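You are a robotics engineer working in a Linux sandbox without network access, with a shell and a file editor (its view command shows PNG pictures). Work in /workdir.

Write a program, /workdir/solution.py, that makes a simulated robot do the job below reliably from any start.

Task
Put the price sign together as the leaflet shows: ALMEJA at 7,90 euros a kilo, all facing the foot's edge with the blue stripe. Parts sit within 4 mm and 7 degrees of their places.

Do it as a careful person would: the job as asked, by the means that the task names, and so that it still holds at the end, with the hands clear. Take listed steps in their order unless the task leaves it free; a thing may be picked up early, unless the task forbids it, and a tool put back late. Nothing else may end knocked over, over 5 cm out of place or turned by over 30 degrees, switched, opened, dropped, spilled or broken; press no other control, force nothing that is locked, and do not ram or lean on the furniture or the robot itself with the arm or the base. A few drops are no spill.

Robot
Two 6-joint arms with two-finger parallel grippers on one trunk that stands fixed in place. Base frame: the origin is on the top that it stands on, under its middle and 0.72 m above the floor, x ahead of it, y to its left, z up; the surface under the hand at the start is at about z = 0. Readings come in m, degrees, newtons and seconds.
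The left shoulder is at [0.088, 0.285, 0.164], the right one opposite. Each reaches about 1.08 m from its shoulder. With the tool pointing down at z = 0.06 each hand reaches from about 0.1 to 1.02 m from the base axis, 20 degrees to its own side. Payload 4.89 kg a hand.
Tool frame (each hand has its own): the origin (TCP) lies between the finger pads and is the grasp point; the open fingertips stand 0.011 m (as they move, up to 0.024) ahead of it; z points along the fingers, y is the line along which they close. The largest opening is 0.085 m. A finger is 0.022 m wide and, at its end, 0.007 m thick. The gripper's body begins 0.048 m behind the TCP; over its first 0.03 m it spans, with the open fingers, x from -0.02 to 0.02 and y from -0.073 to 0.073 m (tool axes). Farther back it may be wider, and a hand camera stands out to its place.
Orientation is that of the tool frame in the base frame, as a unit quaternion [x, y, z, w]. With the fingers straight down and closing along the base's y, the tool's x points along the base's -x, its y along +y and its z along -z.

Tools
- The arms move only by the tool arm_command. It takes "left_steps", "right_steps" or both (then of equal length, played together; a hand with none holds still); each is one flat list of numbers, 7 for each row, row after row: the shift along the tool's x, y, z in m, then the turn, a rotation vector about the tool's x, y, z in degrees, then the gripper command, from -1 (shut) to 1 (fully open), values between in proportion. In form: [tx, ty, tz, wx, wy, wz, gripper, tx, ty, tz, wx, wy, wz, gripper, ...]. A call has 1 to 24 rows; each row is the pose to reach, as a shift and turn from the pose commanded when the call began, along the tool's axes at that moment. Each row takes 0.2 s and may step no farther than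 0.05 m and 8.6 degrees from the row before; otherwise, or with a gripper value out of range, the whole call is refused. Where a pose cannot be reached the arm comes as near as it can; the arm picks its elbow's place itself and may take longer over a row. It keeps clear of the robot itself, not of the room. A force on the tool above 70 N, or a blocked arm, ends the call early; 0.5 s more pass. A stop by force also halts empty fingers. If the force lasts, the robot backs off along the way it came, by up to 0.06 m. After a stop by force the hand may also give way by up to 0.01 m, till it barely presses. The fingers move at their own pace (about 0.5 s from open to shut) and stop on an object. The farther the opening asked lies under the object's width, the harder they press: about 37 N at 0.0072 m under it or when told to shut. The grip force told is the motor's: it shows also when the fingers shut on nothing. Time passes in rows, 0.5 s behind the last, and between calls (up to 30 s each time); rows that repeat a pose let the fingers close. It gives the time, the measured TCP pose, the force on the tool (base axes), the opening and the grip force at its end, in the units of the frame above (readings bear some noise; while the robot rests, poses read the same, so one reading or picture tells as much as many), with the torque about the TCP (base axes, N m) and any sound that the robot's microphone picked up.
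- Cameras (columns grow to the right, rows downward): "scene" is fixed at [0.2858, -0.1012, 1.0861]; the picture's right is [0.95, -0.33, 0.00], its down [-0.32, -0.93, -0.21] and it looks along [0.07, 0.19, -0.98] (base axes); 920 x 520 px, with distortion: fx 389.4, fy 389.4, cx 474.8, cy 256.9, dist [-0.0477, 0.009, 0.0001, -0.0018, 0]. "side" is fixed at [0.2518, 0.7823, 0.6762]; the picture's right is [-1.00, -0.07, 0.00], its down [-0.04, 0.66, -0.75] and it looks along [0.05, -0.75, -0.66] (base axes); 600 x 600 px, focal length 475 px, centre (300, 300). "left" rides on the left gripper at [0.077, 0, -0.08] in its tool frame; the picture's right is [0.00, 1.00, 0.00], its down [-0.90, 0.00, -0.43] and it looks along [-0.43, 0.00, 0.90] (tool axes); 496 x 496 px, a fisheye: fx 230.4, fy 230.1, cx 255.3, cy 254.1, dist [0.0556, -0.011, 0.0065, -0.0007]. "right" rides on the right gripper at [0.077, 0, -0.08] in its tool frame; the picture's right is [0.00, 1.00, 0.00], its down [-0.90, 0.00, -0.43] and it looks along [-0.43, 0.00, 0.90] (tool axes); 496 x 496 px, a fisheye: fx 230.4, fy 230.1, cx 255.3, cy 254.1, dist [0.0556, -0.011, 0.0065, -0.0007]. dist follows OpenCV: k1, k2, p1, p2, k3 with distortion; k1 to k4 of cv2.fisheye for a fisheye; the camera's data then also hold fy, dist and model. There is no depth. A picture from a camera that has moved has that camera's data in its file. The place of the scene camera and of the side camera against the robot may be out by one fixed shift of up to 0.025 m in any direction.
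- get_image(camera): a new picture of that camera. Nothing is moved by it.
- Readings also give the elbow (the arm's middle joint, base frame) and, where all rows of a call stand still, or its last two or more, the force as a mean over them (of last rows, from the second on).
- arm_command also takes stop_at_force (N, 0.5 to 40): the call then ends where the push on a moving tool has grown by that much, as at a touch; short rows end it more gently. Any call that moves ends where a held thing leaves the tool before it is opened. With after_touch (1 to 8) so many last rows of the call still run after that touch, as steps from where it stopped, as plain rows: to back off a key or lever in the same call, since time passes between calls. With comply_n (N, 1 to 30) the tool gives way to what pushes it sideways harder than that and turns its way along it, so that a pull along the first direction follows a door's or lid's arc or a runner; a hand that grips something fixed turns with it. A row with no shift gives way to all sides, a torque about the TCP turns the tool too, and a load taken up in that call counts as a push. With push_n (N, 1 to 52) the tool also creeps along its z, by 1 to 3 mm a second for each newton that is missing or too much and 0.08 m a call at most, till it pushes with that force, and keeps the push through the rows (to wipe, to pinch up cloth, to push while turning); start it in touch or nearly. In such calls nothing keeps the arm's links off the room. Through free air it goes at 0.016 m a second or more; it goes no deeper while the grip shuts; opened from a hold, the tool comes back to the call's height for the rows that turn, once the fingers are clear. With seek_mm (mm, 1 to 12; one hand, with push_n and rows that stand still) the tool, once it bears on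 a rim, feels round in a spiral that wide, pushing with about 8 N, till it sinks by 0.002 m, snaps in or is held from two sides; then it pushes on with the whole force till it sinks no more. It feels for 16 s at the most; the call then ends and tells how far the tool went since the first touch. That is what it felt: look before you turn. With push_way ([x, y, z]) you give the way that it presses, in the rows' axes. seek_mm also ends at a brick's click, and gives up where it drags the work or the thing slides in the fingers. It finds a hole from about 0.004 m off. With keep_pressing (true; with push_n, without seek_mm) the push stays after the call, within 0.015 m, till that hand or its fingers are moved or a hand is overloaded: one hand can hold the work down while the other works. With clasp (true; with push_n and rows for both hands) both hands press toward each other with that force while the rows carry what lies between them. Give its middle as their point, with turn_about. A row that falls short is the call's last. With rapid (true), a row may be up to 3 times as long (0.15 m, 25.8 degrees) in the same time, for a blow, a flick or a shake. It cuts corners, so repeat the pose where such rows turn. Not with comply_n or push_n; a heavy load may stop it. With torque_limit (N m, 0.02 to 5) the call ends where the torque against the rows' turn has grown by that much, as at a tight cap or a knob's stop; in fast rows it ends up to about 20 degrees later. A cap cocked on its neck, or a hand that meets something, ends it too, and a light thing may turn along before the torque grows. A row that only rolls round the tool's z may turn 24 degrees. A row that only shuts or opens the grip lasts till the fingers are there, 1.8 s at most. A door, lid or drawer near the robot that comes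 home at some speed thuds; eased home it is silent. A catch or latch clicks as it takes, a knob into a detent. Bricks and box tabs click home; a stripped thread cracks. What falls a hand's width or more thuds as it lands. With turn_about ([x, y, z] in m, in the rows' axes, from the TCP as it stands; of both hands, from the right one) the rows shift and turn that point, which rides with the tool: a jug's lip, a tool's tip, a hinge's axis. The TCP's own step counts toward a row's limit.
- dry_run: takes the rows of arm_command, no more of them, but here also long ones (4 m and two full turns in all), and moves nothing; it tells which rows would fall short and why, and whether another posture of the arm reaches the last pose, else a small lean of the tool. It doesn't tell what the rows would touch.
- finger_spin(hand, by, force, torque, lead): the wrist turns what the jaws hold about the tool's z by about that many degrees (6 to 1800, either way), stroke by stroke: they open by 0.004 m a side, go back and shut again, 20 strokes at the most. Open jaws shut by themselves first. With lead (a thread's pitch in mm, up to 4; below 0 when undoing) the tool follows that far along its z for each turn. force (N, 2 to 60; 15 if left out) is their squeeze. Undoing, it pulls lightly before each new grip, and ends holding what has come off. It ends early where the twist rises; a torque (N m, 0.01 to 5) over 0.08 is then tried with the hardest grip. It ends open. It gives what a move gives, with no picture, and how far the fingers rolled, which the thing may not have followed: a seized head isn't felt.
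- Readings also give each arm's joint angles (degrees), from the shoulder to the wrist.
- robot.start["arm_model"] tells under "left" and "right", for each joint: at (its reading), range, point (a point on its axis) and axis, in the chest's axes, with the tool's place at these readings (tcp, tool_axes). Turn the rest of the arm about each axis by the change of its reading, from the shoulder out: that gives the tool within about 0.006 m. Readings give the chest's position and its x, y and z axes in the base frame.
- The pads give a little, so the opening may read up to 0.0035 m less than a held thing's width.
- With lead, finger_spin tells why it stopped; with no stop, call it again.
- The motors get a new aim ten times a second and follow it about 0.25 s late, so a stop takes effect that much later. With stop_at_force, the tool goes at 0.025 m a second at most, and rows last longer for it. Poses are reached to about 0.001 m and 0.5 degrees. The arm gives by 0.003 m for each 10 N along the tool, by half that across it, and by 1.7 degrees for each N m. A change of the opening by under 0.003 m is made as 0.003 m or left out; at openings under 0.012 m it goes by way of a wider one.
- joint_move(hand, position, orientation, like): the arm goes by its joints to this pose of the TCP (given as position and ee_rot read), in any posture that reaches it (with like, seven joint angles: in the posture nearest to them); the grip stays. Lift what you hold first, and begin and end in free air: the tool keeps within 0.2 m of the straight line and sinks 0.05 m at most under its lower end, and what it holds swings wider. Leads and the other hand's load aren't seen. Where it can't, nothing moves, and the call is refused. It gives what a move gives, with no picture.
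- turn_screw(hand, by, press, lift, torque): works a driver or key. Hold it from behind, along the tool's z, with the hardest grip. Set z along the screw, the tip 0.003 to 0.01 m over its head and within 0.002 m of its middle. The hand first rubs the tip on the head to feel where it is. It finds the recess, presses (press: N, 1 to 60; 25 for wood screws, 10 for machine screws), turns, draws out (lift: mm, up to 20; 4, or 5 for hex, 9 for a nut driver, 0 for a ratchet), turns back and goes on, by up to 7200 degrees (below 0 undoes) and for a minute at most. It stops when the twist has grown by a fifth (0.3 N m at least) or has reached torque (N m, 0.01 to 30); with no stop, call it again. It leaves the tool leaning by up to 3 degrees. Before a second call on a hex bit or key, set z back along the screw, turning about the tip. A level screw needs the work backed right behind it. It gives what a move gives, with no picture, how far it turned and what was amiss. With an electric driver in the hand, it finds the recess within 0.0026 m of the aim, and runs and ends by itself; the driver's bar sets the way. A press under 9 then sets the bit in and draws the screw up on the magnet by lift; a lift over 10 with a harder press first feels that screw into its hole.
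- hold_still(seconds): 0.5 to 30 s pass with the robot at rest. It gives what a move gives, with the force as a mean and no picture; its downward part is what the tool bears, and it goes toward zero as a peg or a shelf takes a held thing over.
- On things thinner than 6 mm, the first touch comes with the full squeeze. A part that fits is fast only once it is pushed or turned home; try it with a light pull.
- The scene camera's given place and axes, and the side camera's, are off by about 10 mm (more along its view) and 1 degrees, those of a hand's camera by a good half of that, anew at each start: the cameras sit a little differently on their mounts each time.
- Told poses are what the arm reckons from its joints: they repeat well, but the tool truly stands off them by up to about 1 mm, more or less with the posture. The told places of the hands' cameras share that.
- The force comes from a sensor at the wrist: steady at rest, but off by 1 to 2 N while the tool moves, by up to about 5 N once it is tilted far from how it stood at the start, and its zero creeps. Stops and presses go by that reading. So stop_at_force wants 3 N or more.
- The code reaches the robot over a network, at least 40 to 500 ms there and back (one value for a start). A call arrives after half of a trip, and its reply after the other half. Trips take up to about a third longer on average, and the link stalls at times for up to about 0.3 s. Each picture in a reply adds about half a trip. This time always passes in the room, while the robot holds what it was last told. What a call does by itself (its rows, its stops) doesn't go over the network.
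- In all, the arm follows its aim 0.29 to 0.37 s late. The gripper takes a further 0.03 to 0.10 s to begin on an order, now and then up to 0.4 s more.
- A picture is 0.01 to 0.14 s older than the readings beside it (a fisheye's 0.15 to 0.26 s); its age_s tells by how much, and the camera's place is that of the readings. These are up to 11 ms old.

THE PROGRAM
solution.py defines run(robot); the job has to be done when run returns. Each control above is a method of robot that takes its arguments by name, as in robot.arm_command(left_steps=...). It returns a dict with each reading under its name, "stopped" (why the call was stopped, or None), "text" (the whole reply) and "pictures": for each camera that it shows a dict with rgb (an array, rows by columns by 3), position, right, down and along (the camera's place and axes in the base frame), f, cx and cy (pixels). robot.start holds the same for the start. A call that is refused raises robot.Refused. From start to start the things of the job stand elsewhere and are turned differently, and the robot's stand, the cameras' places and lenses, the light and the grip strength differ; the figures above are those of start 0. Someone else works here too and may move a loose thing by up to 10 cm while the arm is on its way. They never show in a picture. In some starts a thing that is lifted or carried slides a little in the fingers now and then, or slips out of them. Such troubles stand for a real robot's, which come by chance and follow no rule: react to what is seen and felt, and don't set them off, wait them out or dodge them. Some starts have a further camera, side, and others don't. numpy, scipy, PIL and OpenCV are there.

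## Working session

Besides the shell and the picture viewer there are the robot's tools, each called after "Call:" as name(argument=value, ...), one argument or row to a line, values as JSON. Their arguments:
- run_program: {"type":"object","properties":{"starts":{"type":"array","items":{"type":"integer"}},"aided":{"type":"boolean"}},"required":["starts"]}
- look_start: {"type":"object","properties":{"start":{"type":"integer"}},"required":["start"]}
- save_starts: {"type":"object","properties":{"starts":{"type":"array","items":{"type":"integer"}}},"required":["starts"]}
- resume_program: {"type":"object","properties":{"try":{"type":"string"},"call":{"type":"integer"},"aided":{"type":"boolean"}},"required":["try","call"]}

Start 0 reads:
clock: 0.0
left_position: [0.5821, 0.3909, 0.2919]
left_ee_rot: [0.0, 1.0, 0.0, 0.0]
left_wrist_force: [0.0, 0.0, 0.0]
left_ft_torque: [0.0, 0.0, 0.0]
left_gripper_width: 0.0851
left_grip_force: 0.0
left_joint angles: [-11.7, 2.3, 0.0, 95.7, 98.1, 90.0, -11.7]
left_elbow: [0.0779, 0.4169, 0.5889]
right_position: [0.5567, -0.0701, 0.2596]
right_ee_rot: [0.0, 1.0, 0.001, 0.0]
right_wrist_force: [0.0, 0.0, 0.0]
right_ft_torque: [0.0, 0.0, 0.0]
right_gripper_width: 0.0851
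right_grip_force: 0.0
right_joint angles: [22.4, 14.6, 0.0, 86.2, 100.9, 89.9, 22.4]
right_elbow: [0.1572, -0.373, 0.5752]
chest position: [0.0001, -0.0, 0.1641]
chest axes: [[1.0, 0.0, 0.0], [0.0, 1.0, 0.0], [0.0, 0.0, 1.0]]
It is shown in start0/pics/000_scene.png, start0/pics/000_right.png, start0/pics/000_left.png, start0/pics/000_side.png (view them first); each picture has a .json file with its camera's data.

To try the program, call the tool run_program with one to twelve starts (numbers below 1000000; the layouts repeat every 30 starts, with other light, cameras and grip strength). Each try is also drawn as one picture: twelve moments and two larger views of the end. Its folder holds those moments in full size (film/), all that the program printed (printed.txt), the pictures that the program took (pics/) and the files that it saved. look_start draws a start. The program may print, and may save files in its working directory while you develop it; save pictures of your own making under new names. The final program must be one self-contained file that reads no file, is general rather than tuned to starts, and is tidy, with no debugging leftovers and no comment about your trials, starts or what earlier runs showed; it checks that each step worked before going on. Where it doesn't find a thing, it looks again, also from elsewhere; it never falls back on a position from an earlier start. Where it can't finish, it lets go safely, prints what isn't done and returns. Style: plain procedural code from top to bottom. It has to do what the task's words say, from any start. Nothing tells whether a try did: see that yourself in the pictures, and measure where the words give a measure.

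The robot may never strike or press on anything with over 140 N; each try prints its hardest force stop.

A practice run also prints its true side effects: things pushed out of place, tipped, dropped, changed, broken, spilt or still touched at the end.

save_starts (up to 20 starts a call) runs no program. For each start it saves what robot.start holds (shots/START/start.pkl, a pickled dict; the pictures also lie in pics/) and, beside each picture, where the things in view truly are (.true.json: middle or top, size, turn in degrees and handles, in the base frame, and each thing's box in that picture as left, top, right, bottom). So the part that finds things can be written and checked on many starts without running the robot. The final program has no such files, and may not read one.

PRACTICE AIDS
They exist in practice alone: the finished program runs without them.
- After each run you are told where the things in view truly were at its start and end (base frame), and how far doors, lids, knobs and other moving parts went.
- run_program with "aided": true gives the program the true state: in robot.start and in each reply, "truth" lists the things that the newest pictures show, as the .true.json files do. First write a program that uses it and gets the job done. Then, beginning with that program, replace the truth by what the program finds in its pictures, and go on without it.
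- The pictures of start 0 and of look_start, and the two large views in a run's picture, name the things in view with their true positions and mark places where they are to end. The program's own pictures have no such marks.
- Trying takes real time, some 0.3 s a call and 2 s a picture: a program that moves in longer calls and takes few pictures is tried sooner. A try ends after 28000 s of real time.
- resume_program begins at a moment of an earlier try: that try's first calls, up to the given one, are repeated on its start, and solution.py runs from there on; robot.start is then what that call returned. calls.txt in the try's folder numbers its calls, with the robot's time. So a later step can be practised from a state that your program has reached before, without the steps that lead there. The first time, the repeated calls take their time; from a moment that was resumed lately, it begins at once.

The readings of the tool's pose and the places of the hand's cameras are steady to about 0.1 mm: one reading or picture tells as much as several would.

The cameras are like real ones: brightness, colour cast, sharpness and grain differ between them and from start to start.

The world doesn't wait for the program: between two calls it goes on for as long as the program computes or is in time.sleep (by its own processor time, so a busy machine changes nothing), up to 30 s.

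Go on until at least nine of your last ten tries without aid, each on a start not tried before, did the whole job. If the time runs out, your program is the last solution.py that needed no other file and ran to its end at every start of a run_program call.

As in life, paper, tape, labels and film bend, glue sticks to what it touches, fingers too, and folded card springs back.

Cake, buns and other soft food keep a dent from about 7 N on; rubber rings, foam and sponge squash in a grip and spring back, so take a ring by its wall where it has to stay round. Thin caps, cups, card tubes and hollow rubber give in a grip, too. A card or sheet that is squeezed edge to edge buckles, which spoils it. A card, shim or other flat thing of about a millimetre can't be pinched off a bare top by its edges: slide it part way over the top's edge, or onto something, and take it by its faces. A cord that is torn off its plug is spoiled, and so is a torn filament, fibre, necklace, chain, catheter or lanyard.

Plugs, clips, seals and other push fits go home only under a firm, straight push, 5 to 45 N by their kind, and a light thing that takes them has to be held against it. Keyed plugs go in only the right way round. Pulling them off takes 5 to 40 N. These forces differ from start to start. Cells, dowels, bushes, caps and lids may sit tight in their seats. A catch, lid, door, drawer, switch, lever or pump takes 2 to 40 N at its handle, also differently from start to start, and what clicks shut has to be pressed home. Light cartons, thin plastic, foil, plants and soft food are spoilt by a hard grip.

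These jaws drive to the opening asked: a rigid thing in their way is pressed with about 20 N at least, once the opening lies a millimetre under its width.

```bash
cd /workdir; ls -laR . | head -50; cat start0/pics/*.json | head -150
```

```text
.:
total 16
drwxr-xr-x  4 agent agent 4096 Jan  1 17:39 .
drwxr-xr-x 22 root  root  4096 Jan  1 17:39 ..
drwxr-xr-x  2 agent agent 4096 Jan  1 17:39 pics
drwxr-xr-x  3 agent agent 4096 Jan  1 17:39 start0

./pics:
total 8
drwxr-xr-x 2 agent agent 4096 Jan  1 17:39 .
drwxr-xr-x 4 agent agent 4096 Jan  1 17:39 ..

./start0:
total 12
drwxr-xr-x 3 agent agent 4096 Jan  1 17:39 .
drwxr-xr-x 4 agent agent 4096 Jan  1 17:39 ..
drwxr-xr-x 2 agent agent 4096 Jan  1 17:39 pics

./start0/pics:
total 1844
drwxr-xr-x 2 agent agent   4096 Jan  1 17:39 .
drwxr-xr-x 3 agent agent   4096 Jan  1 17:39 ..
-rw-r--r-- 1 agent agent    270 Jan  1  1970 000_left.json
-rw-r--r-- 1 agent agent 376820 Jan  1  1970 000_left.png
-rw-r--r-- 1 agent agent    272 Jan  1  1970 000_right.json
-rw-r--r-- 1 agent agent 341560 Jan  1  1970 000_right.png
-rw-r--r-- 1 agent agent    276 Jan  1  1970 000_scene.json
-rw-r--r-- 1 agent agent 621103 Jan  1  1970 000_scene.png
-rw-r--r-- 1 agent agent    196 Jan  1  1970 000_side.json
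-rw-r--r-- 1 agent agent 516654 Jan  1  1970 000_side.png
{"position": [0.5054, 0.3911, 0.3713], "right": [0.0012, 1.0, -0.0004], "down": [0.9023, -0.001, 0.431], "along": [0.431, -0.0008, -0.9023], "f": 230.4, "cx": 255.3, "cy": 254.1, "fy": 230.1, "dist": [0.0556, -0.011, 0.0065, -0.0007], "model": "fisheye", "age_s": 0.192}{"position": [0.4807, -0.0695, 0.3391], "right": [0.0017, 1.0, 0.0013], "down": [0.9022, -0.0021, 0.4312], "along": [0.4312, 0.0005, -0.9022], "f": 230.4, "cx": 255.3, "cy": 254.1, "fy": 230.1, "dist": [0.0556, -0.011, 0.0065, -0.0007], "model": "fisheye", "age_s": 0.225}{"position": [0.2858, -0.1012, 1.0861], "right": [0.9452, -0.3264, 0.0], "down": [-0.3194, -0.925, -0.2058], "along": [0.0672, 0.1945, -0.9786], "f": 389.4, "cx": 474.8, "cy": 256.9, "fy": 389.4, "dist": [-0.0477, 0.009, 0.0001, -0.0018, 0], "model": "radial", "age_s": 0.034}{"position": [0.2518, 0.7823, 0.6762], "right": [-0.9979, -0.065, 0.0], "down": [-0.0429, 0.6586, -0.7513], "along": [0.0488, -0.7497, -0.66], "f": 474.8, "cx": 300.0, "cy": 300.0, "age_s": 0.049}
```

View /workdir/start0/pics/000_scene.png

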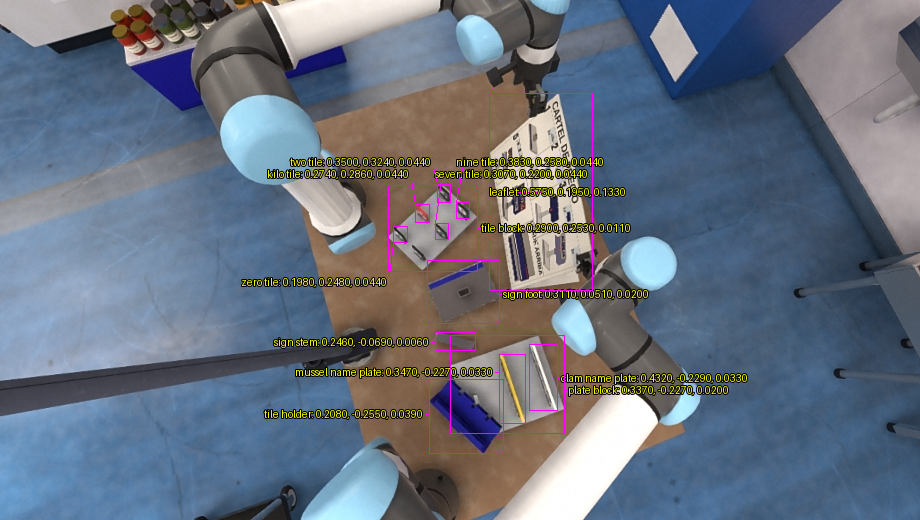

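View /workdir/start0/pics/000_right.png

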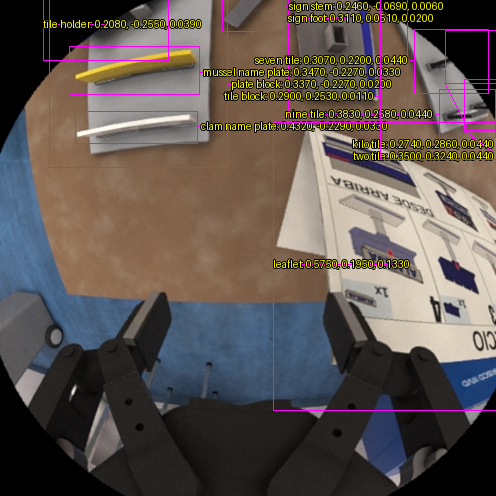

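View /workdir/start0/pics/000_left.png

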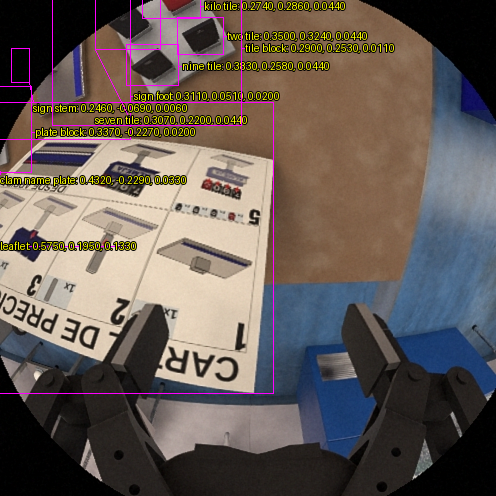

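View /workdir/start0/pics/000_side.png

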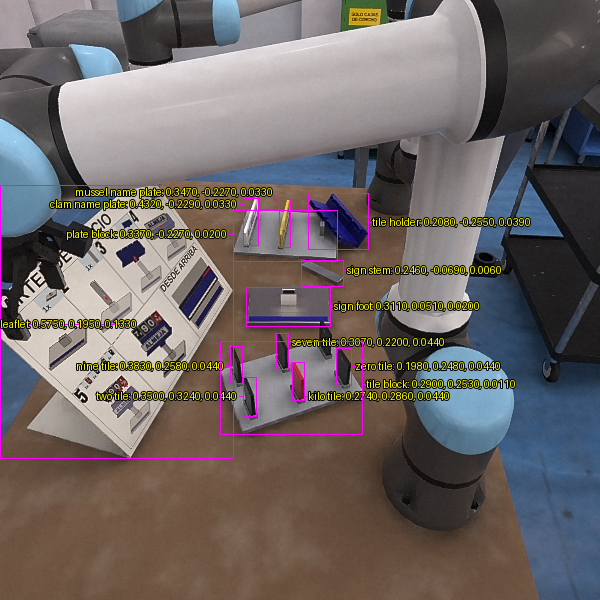

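Call:
save_starts(
  starts=[0,1,2,3,4,5,6,7,8,9,10,11,12,13,14,15,16,17,18,19],
)

```text
shots/0: start.pkl, pics/000_scene.true.json, pics/000_right.true.json, pics/000_left.true.json, pics/000_side.true.json
shots/1: start.pkl, pics/000_scene.true.json, pics/000_right.true.json, pics/000_left.true.json, pics/000_side.true.json
shots/2: start.pkl, pics/000_scene.true.json, pics/000_right.true.json, pics/000_left.true.json, pics/000_side.true.json
shots/3: start.pkl, pics/000_scene.true.json, pics/000_right.true.json, pics/000_left.true.json, pics/000_side.true.json
shots/4: start.pkl, pics/000_scene.true.json, pics/000_right.true.json, pics/000_left.true.json, pics/000_side.true.json
shots/5: start.pkl, pics/000_scene.true.json, pics/000_right.true.json, pics/000_left.true.json, pics/000_side.true.json
shots/6: start.pkl, pics/000_scene.true.json, pics/000_right.true.json, pics/000_left.true.json, pics/000_side.true.json
shots/7: start.pkl, pics/000_scene.true.json, pics/000_right.true.json, pics/000_left.true.json, pics/000_side.true.json
shots/8: start.pkl, pics/000_scene.true.json, pics/000_right.true.json, pics/000_left.true.json, pics/000_side.true.json
shots/9: start.pkl, pics/000_scene.true.json, pics/000_right.true.json, pics/000_left.true.json, pics/000_side.true.json
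shots/10: start.pkl, pics/000_scene.true.json, pics/000_right.true.json, pics/000_left.true.json, pics/000_side.true.json
shots/11: start.pkl, pics/000_scene.true.json, pics/000_right.true.json, pics/000_left.true.json, pics/000_side.true.json
shots/12: start.pkl, pics/000_scene.true.json, pics/000_right.true.json, pics/000_left.true.json, pics/000_side.true.json
shots/13: start.pkl, pics/000_scene.true.json, pics/000_right.true.json, pics/000_left.true.json, pics/000_side.true.json
shots/14: start.pkl, pics/000_scene.true.json, pics/000_right.true.json, pics/000_left.true.json, pics/000_side.true.json
shots/15: start.pkl, pics/000_scene.true.json, pics/000_right.true.json, pics/000_left.true.json, pics/000_side.true.json
shots/16: start.pkl, pics/000_scene.true.json, pics/000_right.true.json, pics/000_left.true.json, pics/000_side.true.json
shots/17: start.pkl, pics/000_scene.true.json, pics/000_right.true.json, pics/000_left.true.json, pics/000_side.true.json
shots/18: start.pkl, pics/000_scene.true.json, pics/000_right.true.json, pics/000_left.true.json, pics/000_side.true.json
shots/19: start.pkl, pics/000_scene.true.json, pics/000_right.true.json, pics/000_left.true.json, pics/000_side.true.json
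```

```bash
cd /workdir; ls -R shots | head -40; nproc; free -g; python3 -c "import cv2, scipy, numpy, PIL; print(cv2.__version__, scipy.__version__, numpy.__version__, PIL.__version__)"; python3 --version; pip list 2>/dev/null | head -80
```

```text
shots:
0
1
10
11
12
13
14
15
16
17
18
19
2
3
4
5
6
7
8
9

shots/0:
pics
start.pkl

shots/0/pics:
000_left.json
000_left.png
000_left.true.json
000_right.json
000_right.png
000_right.true.json
000_scene.json
000_scene.png
000_scene.true.json
000_side.json
000_side.png
000_side.true.json

2
               total        used        free      shared  buff/cache   available
Mem:               3           0           3           0           0           3
Swap:              0           0           0
4.12.0 1.16.1 2.3.5 12.3.0
Python 3.13.15
```

```bash
cd /workdir; cat shots/0/pics/000_scene.true.json; echo; python3 -c "
import pickle
d=pickle.load(open('shots/0/start.pkl','rb'))
for k,v in d.items():
    if k=='pictures':
        for c,p in v.items(): print(c,{a:(b if a!='rgb' else b.shape) for a,b in p.items()})
    else: print(k,repr(v))
"
```

```text
{"time_s": 0.0, "things": [{"name": "sign foot", "centre": [0.311, 0.051, 0.02], "size": [0.17, 0.115, 0.04], "yaw": -175.0, "tilt": 0, "foot_top_z": [0.0, 0.04], "box": [427, 260, 499, 323]}, {"name": "sign stem", "centre": [0.246, -0.069, 0.006], "size": [0.024, 0.012, 0.105], "yaw": -124.0, "tilt": 90, "foot_top_z": [0.0, 0.012], "box": [435, 332, 475, 350]}, {"name": "tile holder", "centre": [0.208, -0.255, 0.039], "size": [0.182, 0.048, 0.086], "yaw": -61.0, "tilt": 59, "foot_top_z": [-0.012, 0.091], "box": [429, 379, 503, 453]}, {"name": "clam name plate", "centre": [0.432, -0.229, 0.033], "size": [0.17, 0.006, 0.046], "yaw": -91.0, "tilt": 0, "foot_top_z": [0.01, 0.056],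 "box": [529, 344, 557, 410]}, {"name": "seven tile", "centre": [0.307, 0.22, 0.044], "size": [0.041, 0.006, 0.065], "yaw": -63.0, "tilt": 0, "foot_top_z": [0.012, 0.077], "box": [435, 223, 448, 239]}, {"name": "nine tile", "centre": [0.383, 0.258, 0.044], "size": [0.041, 0.006, 0.065], "yaw": -63.0, "tilt": 0, "foot_top_z": [0.012, 0.077], "box": [456, 202, 469, 218]}, {"name": "zero tile", "centre": [0.198, 0.248, 0.044], "size": [0.041, 0.006, 0.065], "yaw": -63.0, "tilt": 0, "foot_top_z": [0.012, 0.077], "box": [393, 226, 407, 242]}, {"name": "kilo tile", "centre": [0.274, 0.286, 0.044], "size": [0.041, 0.006, 0.065], "yaw": -63.0, "tilt": 0, "foot_top_z": [0.012, 0.077], "box": [415, 204, 429, 222]}, {"name": "leaflet", "centre": [0.575, 0.195, 0.133], "size": [0.42, 0.193, 0.265], "yaw": -102.0, "tilt": 0, "foot_top_z": [0.0, 0.265], "box": [489, 93, 592, 290]}, {"name": "two tile", "centre": [0.35, 0.324, 0.044], "size": [0.041, 0.006, 0.065], "yaw": -63.0, "tilt": 0, "foot_top_z": [0.012, 0.077], "box": [437, 184, 450, 202]}, {"name": "mussel name plate", "centre": [0.347, -0.227, 0.033], "size": [0.17, 0.006, 0.046], "yaw": -91.0, "tilt": 0, "foot_top_z": [0.01, 0.056], "box": [499, 354, 525, 423]}, {"name": "plate block", "centre": [0.337, -0.227, 0.02], "size": [0.2, 0.25, 0.04], "yaw": -91.0, "tilt": 0, "foot_top_z": [0.0, 0.04], "box": [450, 335, 564, 433]}, {"name": "tile block", "centre": [0.29, 0.253, 0.011], "size": [0.14, 0.22, 0.021], "yaw": -63.0, "tilt": 0, "foot_top_z": [0.0, 0.021], "box": [388, 185, 477, 271]}]}
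stopped None
text 'clock: 0.0\nleft_position: [0.5821, 0.3909, 0.2919]\nleft_ee_rot: [0.0, 1.0, 0.0, 0.0]\nleft_wrist_force: [0.0, 0.0, 0.0]\nleft_ft_torque: [0.0, 0.0, 0.0]\nleft_gripper_width: 0.0851\nleft_grip_force: 0.0\nleft_joint angles: [-11.7, 2.3, 0.0, 95.7, 98.1, 90.0, -11.7]\nleft_elbow: [0.0779, 0.4169, 0.5889]\nright_position: [0.5567, -0.0701, 0.2596]\nright_ee_rot: [0.0, 1.0, 0.001, 0.0]\nright_wrist_force: [0.0, 0.0, 0.0]\nright_ft_torque: [0.0, 0.0, 0.0]\nright_gripper_width: 0.0851\nright_grip_force: 0.0\nright_joint angles: [22.4, 14.6, 0.0, 86.2, 100.9, 89.9, 22.4]\nright_elbow: [0.1572, -0.373, 0.5752]\nchest position: [0.0001, -0.0, 0.1641]\nchest axes: [[1.0, 0.0, 0.0], [0.0, 1.0, 0.0], [0.0, 0.0, 1.0]]'
clock 0.0
left_position [0.5821, 0.3909, 0.2919]
left_ee_rot [0.0, 1.0, 0.0, 0.0]
left_wrist_force [0.0, 0.0, 0.0]
left_ft_torque [0.0, 0.0, 0.0]
left_gripper_width 0.0851
left_grip_force 0.0
left_joint angles [-11.7, 2.3, 0.0, 95.7, 98.1, 90.0, -11.7]
left_elbow [0.0779, 0.4169, 0.5889]
right_position [0.5567, -0.0701, 0.2596]
right_ee_rot [0.0, 1.0, 0.001, 0.0]
right_wrist_force [0.0, 0.0, 0.0]
right_ft_torque [0.0, 0.0, 0.0]
right_gripper_width 0.0851
right_grip_force 0.0
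right_joint angles [22.4, 14.6, 0.0, 86.2, 100.9, 89.9, 22.4]
right_elbow [0.1572, -0.373, 0.5752]
chest position [0.0001, -0.0, 0.1641]
chest axes [[1.0, 0.0, 0.0], [0.0, 1.0, 0.0], [0.0, 0.0, 1.0]]
scene {'position': array([ 0.2858, -0.1012,  1.0861]), 'right': array([ 0.9452, -0.3264,  0.    ]), 'down': array([-0.3194, -0.925 , -0.2058]), 'along': array([ 0.0672,  0.1945, -0.9786]), 'f': 389.4, 'cx': 474.8, 'cy': 256.9, 'fy': 389.4, 'dist': array([-0.0477,  0.009 ,  0.0001, -0.0018,  0.    ]), 'model': 'radial', 'age_s': 0.034, 'rgb': (520, 920, 3)}
right {'position': array([ 0.4807, -0.0695,  0.3391]), 'right': array([0.0017, 1.    , 0.0013]), 'down': array([ 0.9022, -0.0021,  0.4312]), 'along': array([ 4.312e-01,  5.000e-04, -9.022e-01]), 'f': 230.4, 'cx': 255.3, 'cy': 254.1, 'fy': 230.1, 'dist': array([ 0.0556, -0.011 ,  0.0065, -0.0007]), 'model': 'fisheye', 'age_s': 0.225, 'rgb': (496, 496, 3)}
left {'position': array([0.5054, 0.3911, 0.3713]), 'right': array([ 1.2e-03,  1.0e+00, -4.0e-04]), 'down': array([ 0.9023, -0.001 ,  0.431 ]), 'along': array([ 4.310e-01, -8.000e-04, -9.023e-01]), 'f': 230.4, 'cx': 255.3, 'cy': 254.1, 'fy': 230.1, 'dist': array([ 0.0556, -0.011 ,  0.0065, -0.0007]), 'model': 'fisheye', 'age_s': 0.192, 'rgb': (496, 496, 3)}
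side {'position': array([0.2518, 0.7823, 0.6762]), 'right': array([-0.9979, -0.065 ,  0.    ]), 'down': array([-0.0429,  0.6586, -0.7513]), 'along': array([ 0.0488, -0.7497, -0.66  ]), 'f': 474.8, 'cx': 300.0, 'cy': 300.0, 'age_s': 0.049, 'rgb': (600, 600, 3)}
arm_model {'left': {'at': [-11.66, 2.31, 0.0, 95.73, 98.07, 89.99, -11.67], 'range': [[-170.0, 170.0], [-95.0, 112.0], [0.0, 0.0], [2.0, 164.0], [-66.0, 273.0], [-170.0, 170.0], [-175.0, 175.0]], 'point': [[0.06, 0.42, 0.0], [0.0879, 0.2848, 0.0], [0.0879, 0.2848, 0.0], [0.0782, 0.4166, 0.4247], [0.4583, 0.4951, 0.3699], [0.484, 0.3707, 0.3699], [0.582, 0.3909, 0.2699]], 'axis': [[0.0, 0.0, -1.0], [-0.2021, 0.9794, 0.0], [0.0, 0.0, 0.0], [-0.2021, 0.9794, 0.0], [0.2021, -0.9794, 0.0], [0.9794, 0.2021, 0.0006], [-0.0006, 0.0, 1.0]], 'slides': [False, False, False, False, False, False, False], 'tcp': [0.5821, 0.3909, 0.1279], 'tool_axes': [[-1.0, 0.0001, -0.0006], [0.0001, 1.0, 0.0], [0.0006, 0.0, -1.0]]}, 'right': {'at': [22.41, 14.63, 0.0, 86.2, 100.92, 89.94, 22.43], 'range': [[-170.0, 170.0], [-95.0, 112.0], [0.0, 0.0], [2.0, 164.0], [-66.0, 273.0], [-170.0, 170.0], [-175.0, 175.0]], 'point': [[0.06, -0.42, 0.0], [0.0074, -0.2924, 0.0], [0.0074, -0.2924, 0.0], [0.1566, -0.3726, 0.4113], [0.5125, -0.2258, 0.3375], [0.4641, -0.1084, 0.3375], [0.5566, -0.0701, 0.2377]], 'axis': [[0.0, 0.0, 1.0], [-0.3813, 0.9244, 0.0], [0.0, 0.0, 0.0], [-0.3813, 0.9244, 0.0], [0.3813, -0.9244, 0.0], [-0.9244, -0.3813, -0.0014], [0.0009, 0.0015, -1.0]], 'slides': [False, False, False, False, False, False, False], 'tcp': [0.5567, -0.0699, 0.0956], 'tool_axes': [[-1.0, 0.0003, -0.0009], [0.0003, 1.0, 0.0015], [0.0009, 0.0015, -1.0]]}}
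```

Call:
save_starts(
  starts=[20,21,22,23,24,25,26,27,28,29],
)

```text
shots/20: start.pkl, pics/000_scene.true.json, pics/000_right.true.json, pics/000_left.true.json, pics/000_side.true.json
shots/21: start.pkl, pics/000_scene.true.json, pics/000_right.true.json, pics/000_left.true.json, pics/000_side.true.json
shots/22: start.pkl, pics/000_scene.true.json, pics/000_right.true.json, pics/000_left.true.json, pics/000_side.true.json
shots/23: start.pkl, pics/000_scene.true.json, pics/000_right.true.json, pics/000_left.true.json, pics/000_side.true.json
shots/24: start.pkl, pics/000_scene.true.json, pics/000_right.true.json, pics/000_left.true.json, pics/000_side.true.json
shots/25: start.pkl, pics/000_scene.true.json, pics/000_right.true.json, pics/000_left.true.json, pics/000_side.true.json
shots/26: start.pkl, pics/000_scene.true.json, pics/000_right.true.json, pics/000_left.true.json, pics/000_side.true.json
shots/27: start.pkl, pics/000_scene.true.json, pics/000_right.true.json, pics/000_left.true.json, pics/000_side.true.json
shots/28: start.pkl, pics/000_scene.true.json, pics/000_right.true.json, pics/000_left.true.json, pics/000_side.true.json
shots/29: start.pkl, pics/000_scene.true.json, pics/000_right.true.json, pics/000_left.true.json, pics/000_side.true.json
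```

```bash
cd /workdir; python3 -c "
import pickle,json,glob
for s in range(30):
    d=pickle.load(open(f'shots/{s}/start.pkl','rb'))
    T={}
    for f in glob.glob(f'shots/{s}/pics/*.true.json'):
        for t in json.load(open(f))['things']: T[t['name']]=t
    print('=====',s,[k for k in d if k in('scene','side','left','right')],d['left_position'],d['right_position'],d['chest position'], d['scene']['position'], d['scene']['f'])
    for n,t in sorted(T.items()): print('   ',n,t['centre'],t['size'],t['yaw'],t['tilt'],t['foot_top_z'])
" > all_truth.txt; head -100 all_truth.txt; grep ===== all_truth.txt
```

```text
Traceback (most recent call last):
  File "<string>", line 8, in <module>
    print('=====',s,[k for k in d if k in('scene','side','left','right')],d['left_position'],d['right_position'],d['chest position'], d['scene']['position'], d['scene']['f'])
                                                                                                                                      ~^^^^^^^^^
KeyError: 'scene'
```

```bash
cd /workdir; mkdir -p tmp; python3 -c "
from PIL import Image
import numpy as np
ims=[Image.open(f'shots/{s}/pics/000_scene.png') for s in range(30)]
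for k in range(5):
    W=Image.new('RGB',(1840,1560))
    for i in range(6):
        W.paste(ims[k*6+i],((i%2)*920,(i//2)*520))
    W.save(f'tmp/scenes{k}.png')
im=Image.open('shots/0/pics/000_side.png').crop((0,180,400,480)).resize((1600,1200),Image.LANCZOS); im.save('tmp/a.png')
"
```

```text
(no output)
```

View /workdir/tmp/scenes0.png

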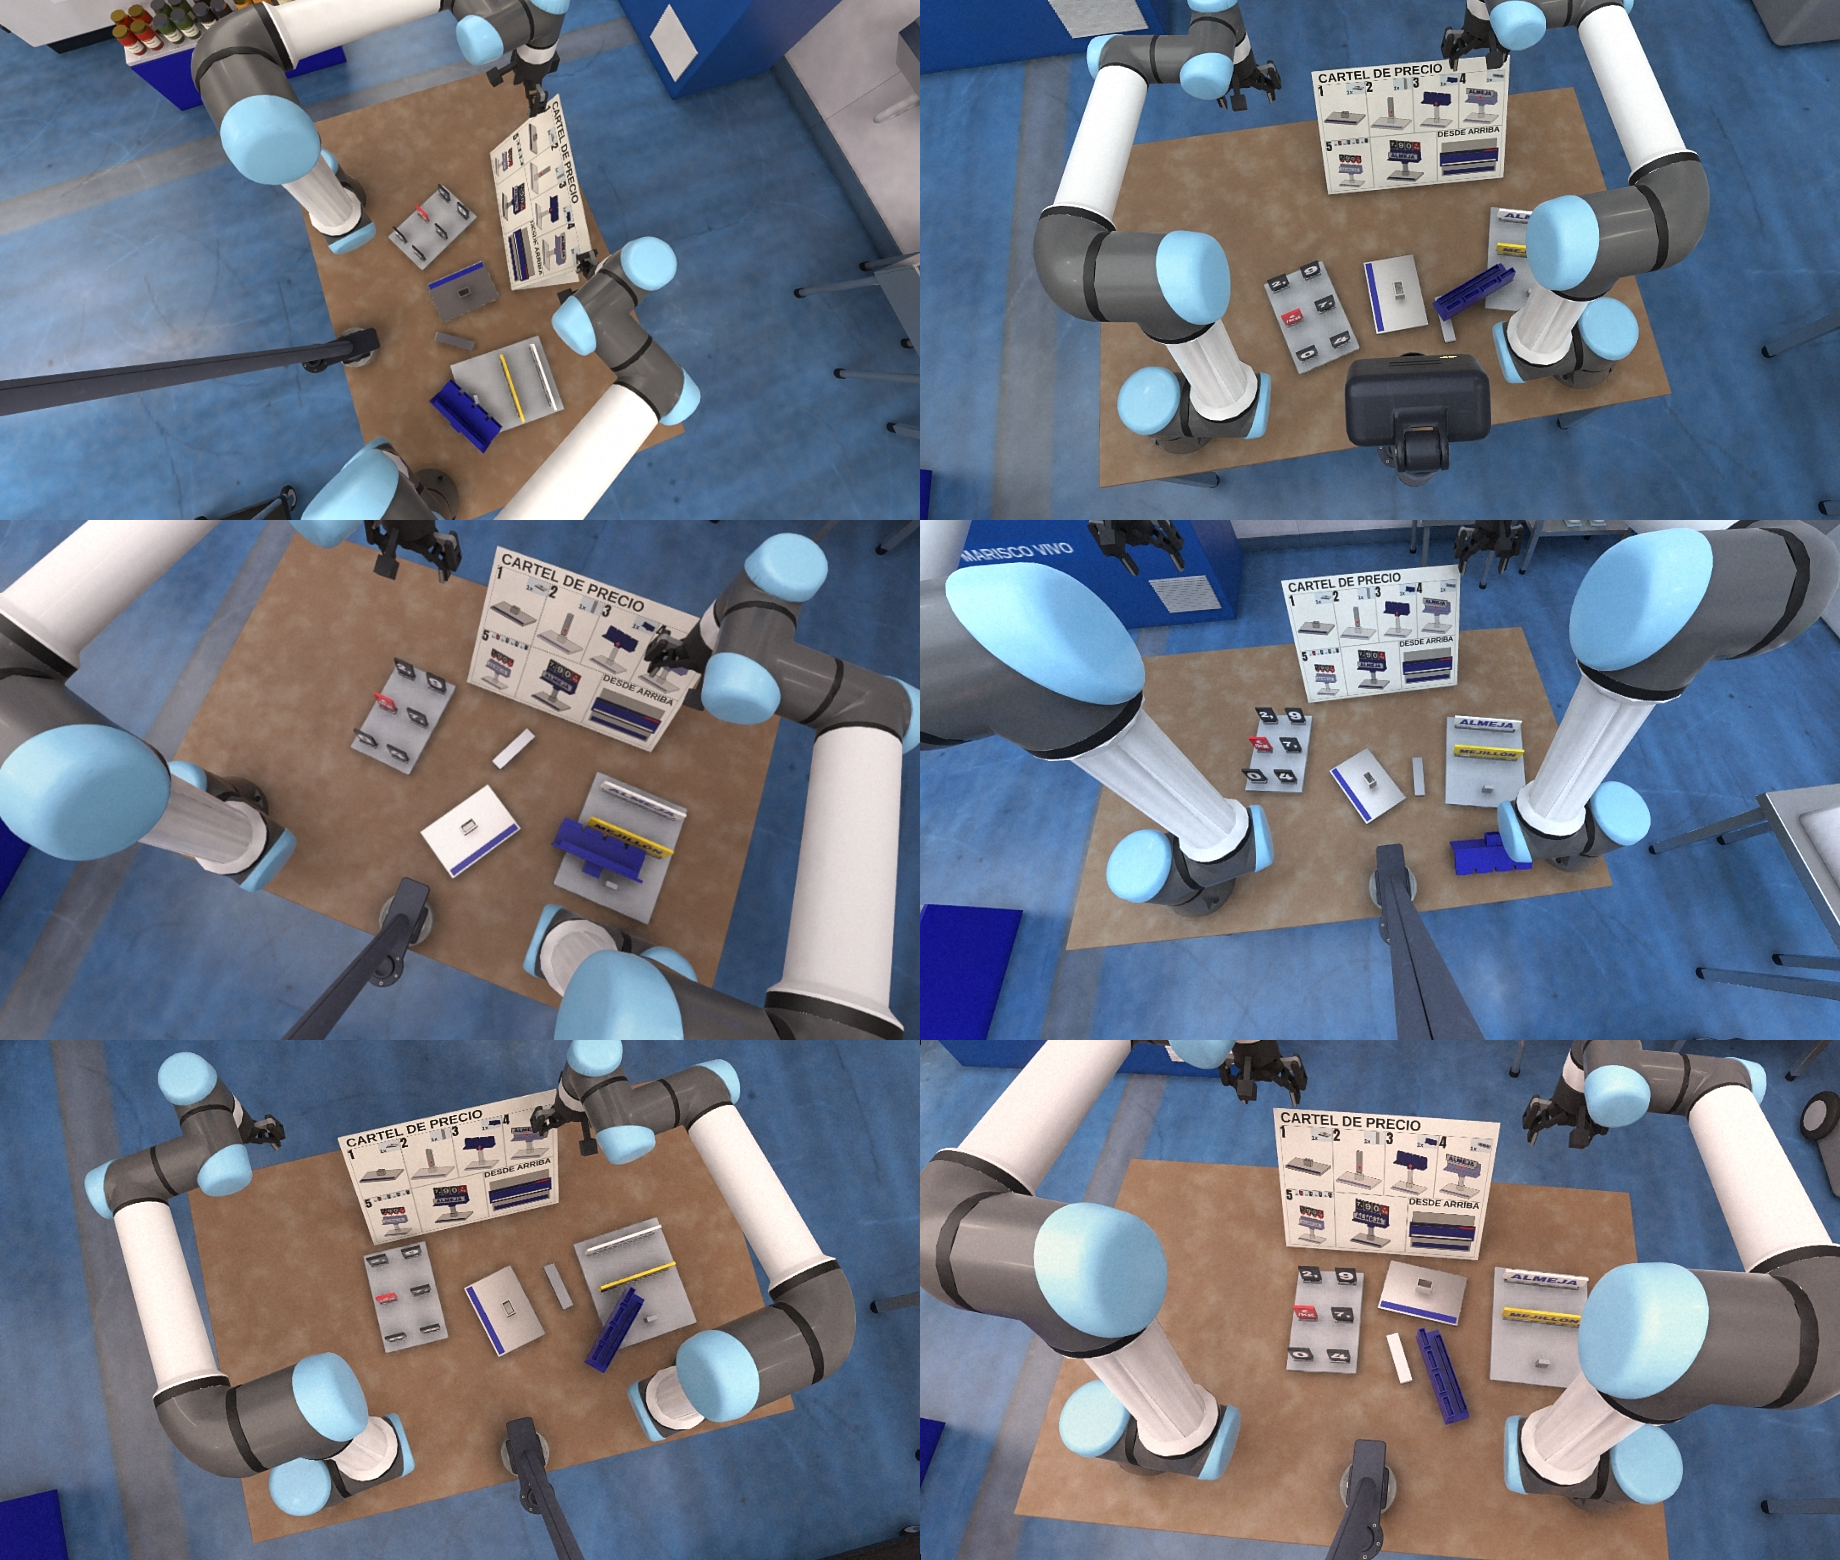

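View /workdir/tmp/a.png

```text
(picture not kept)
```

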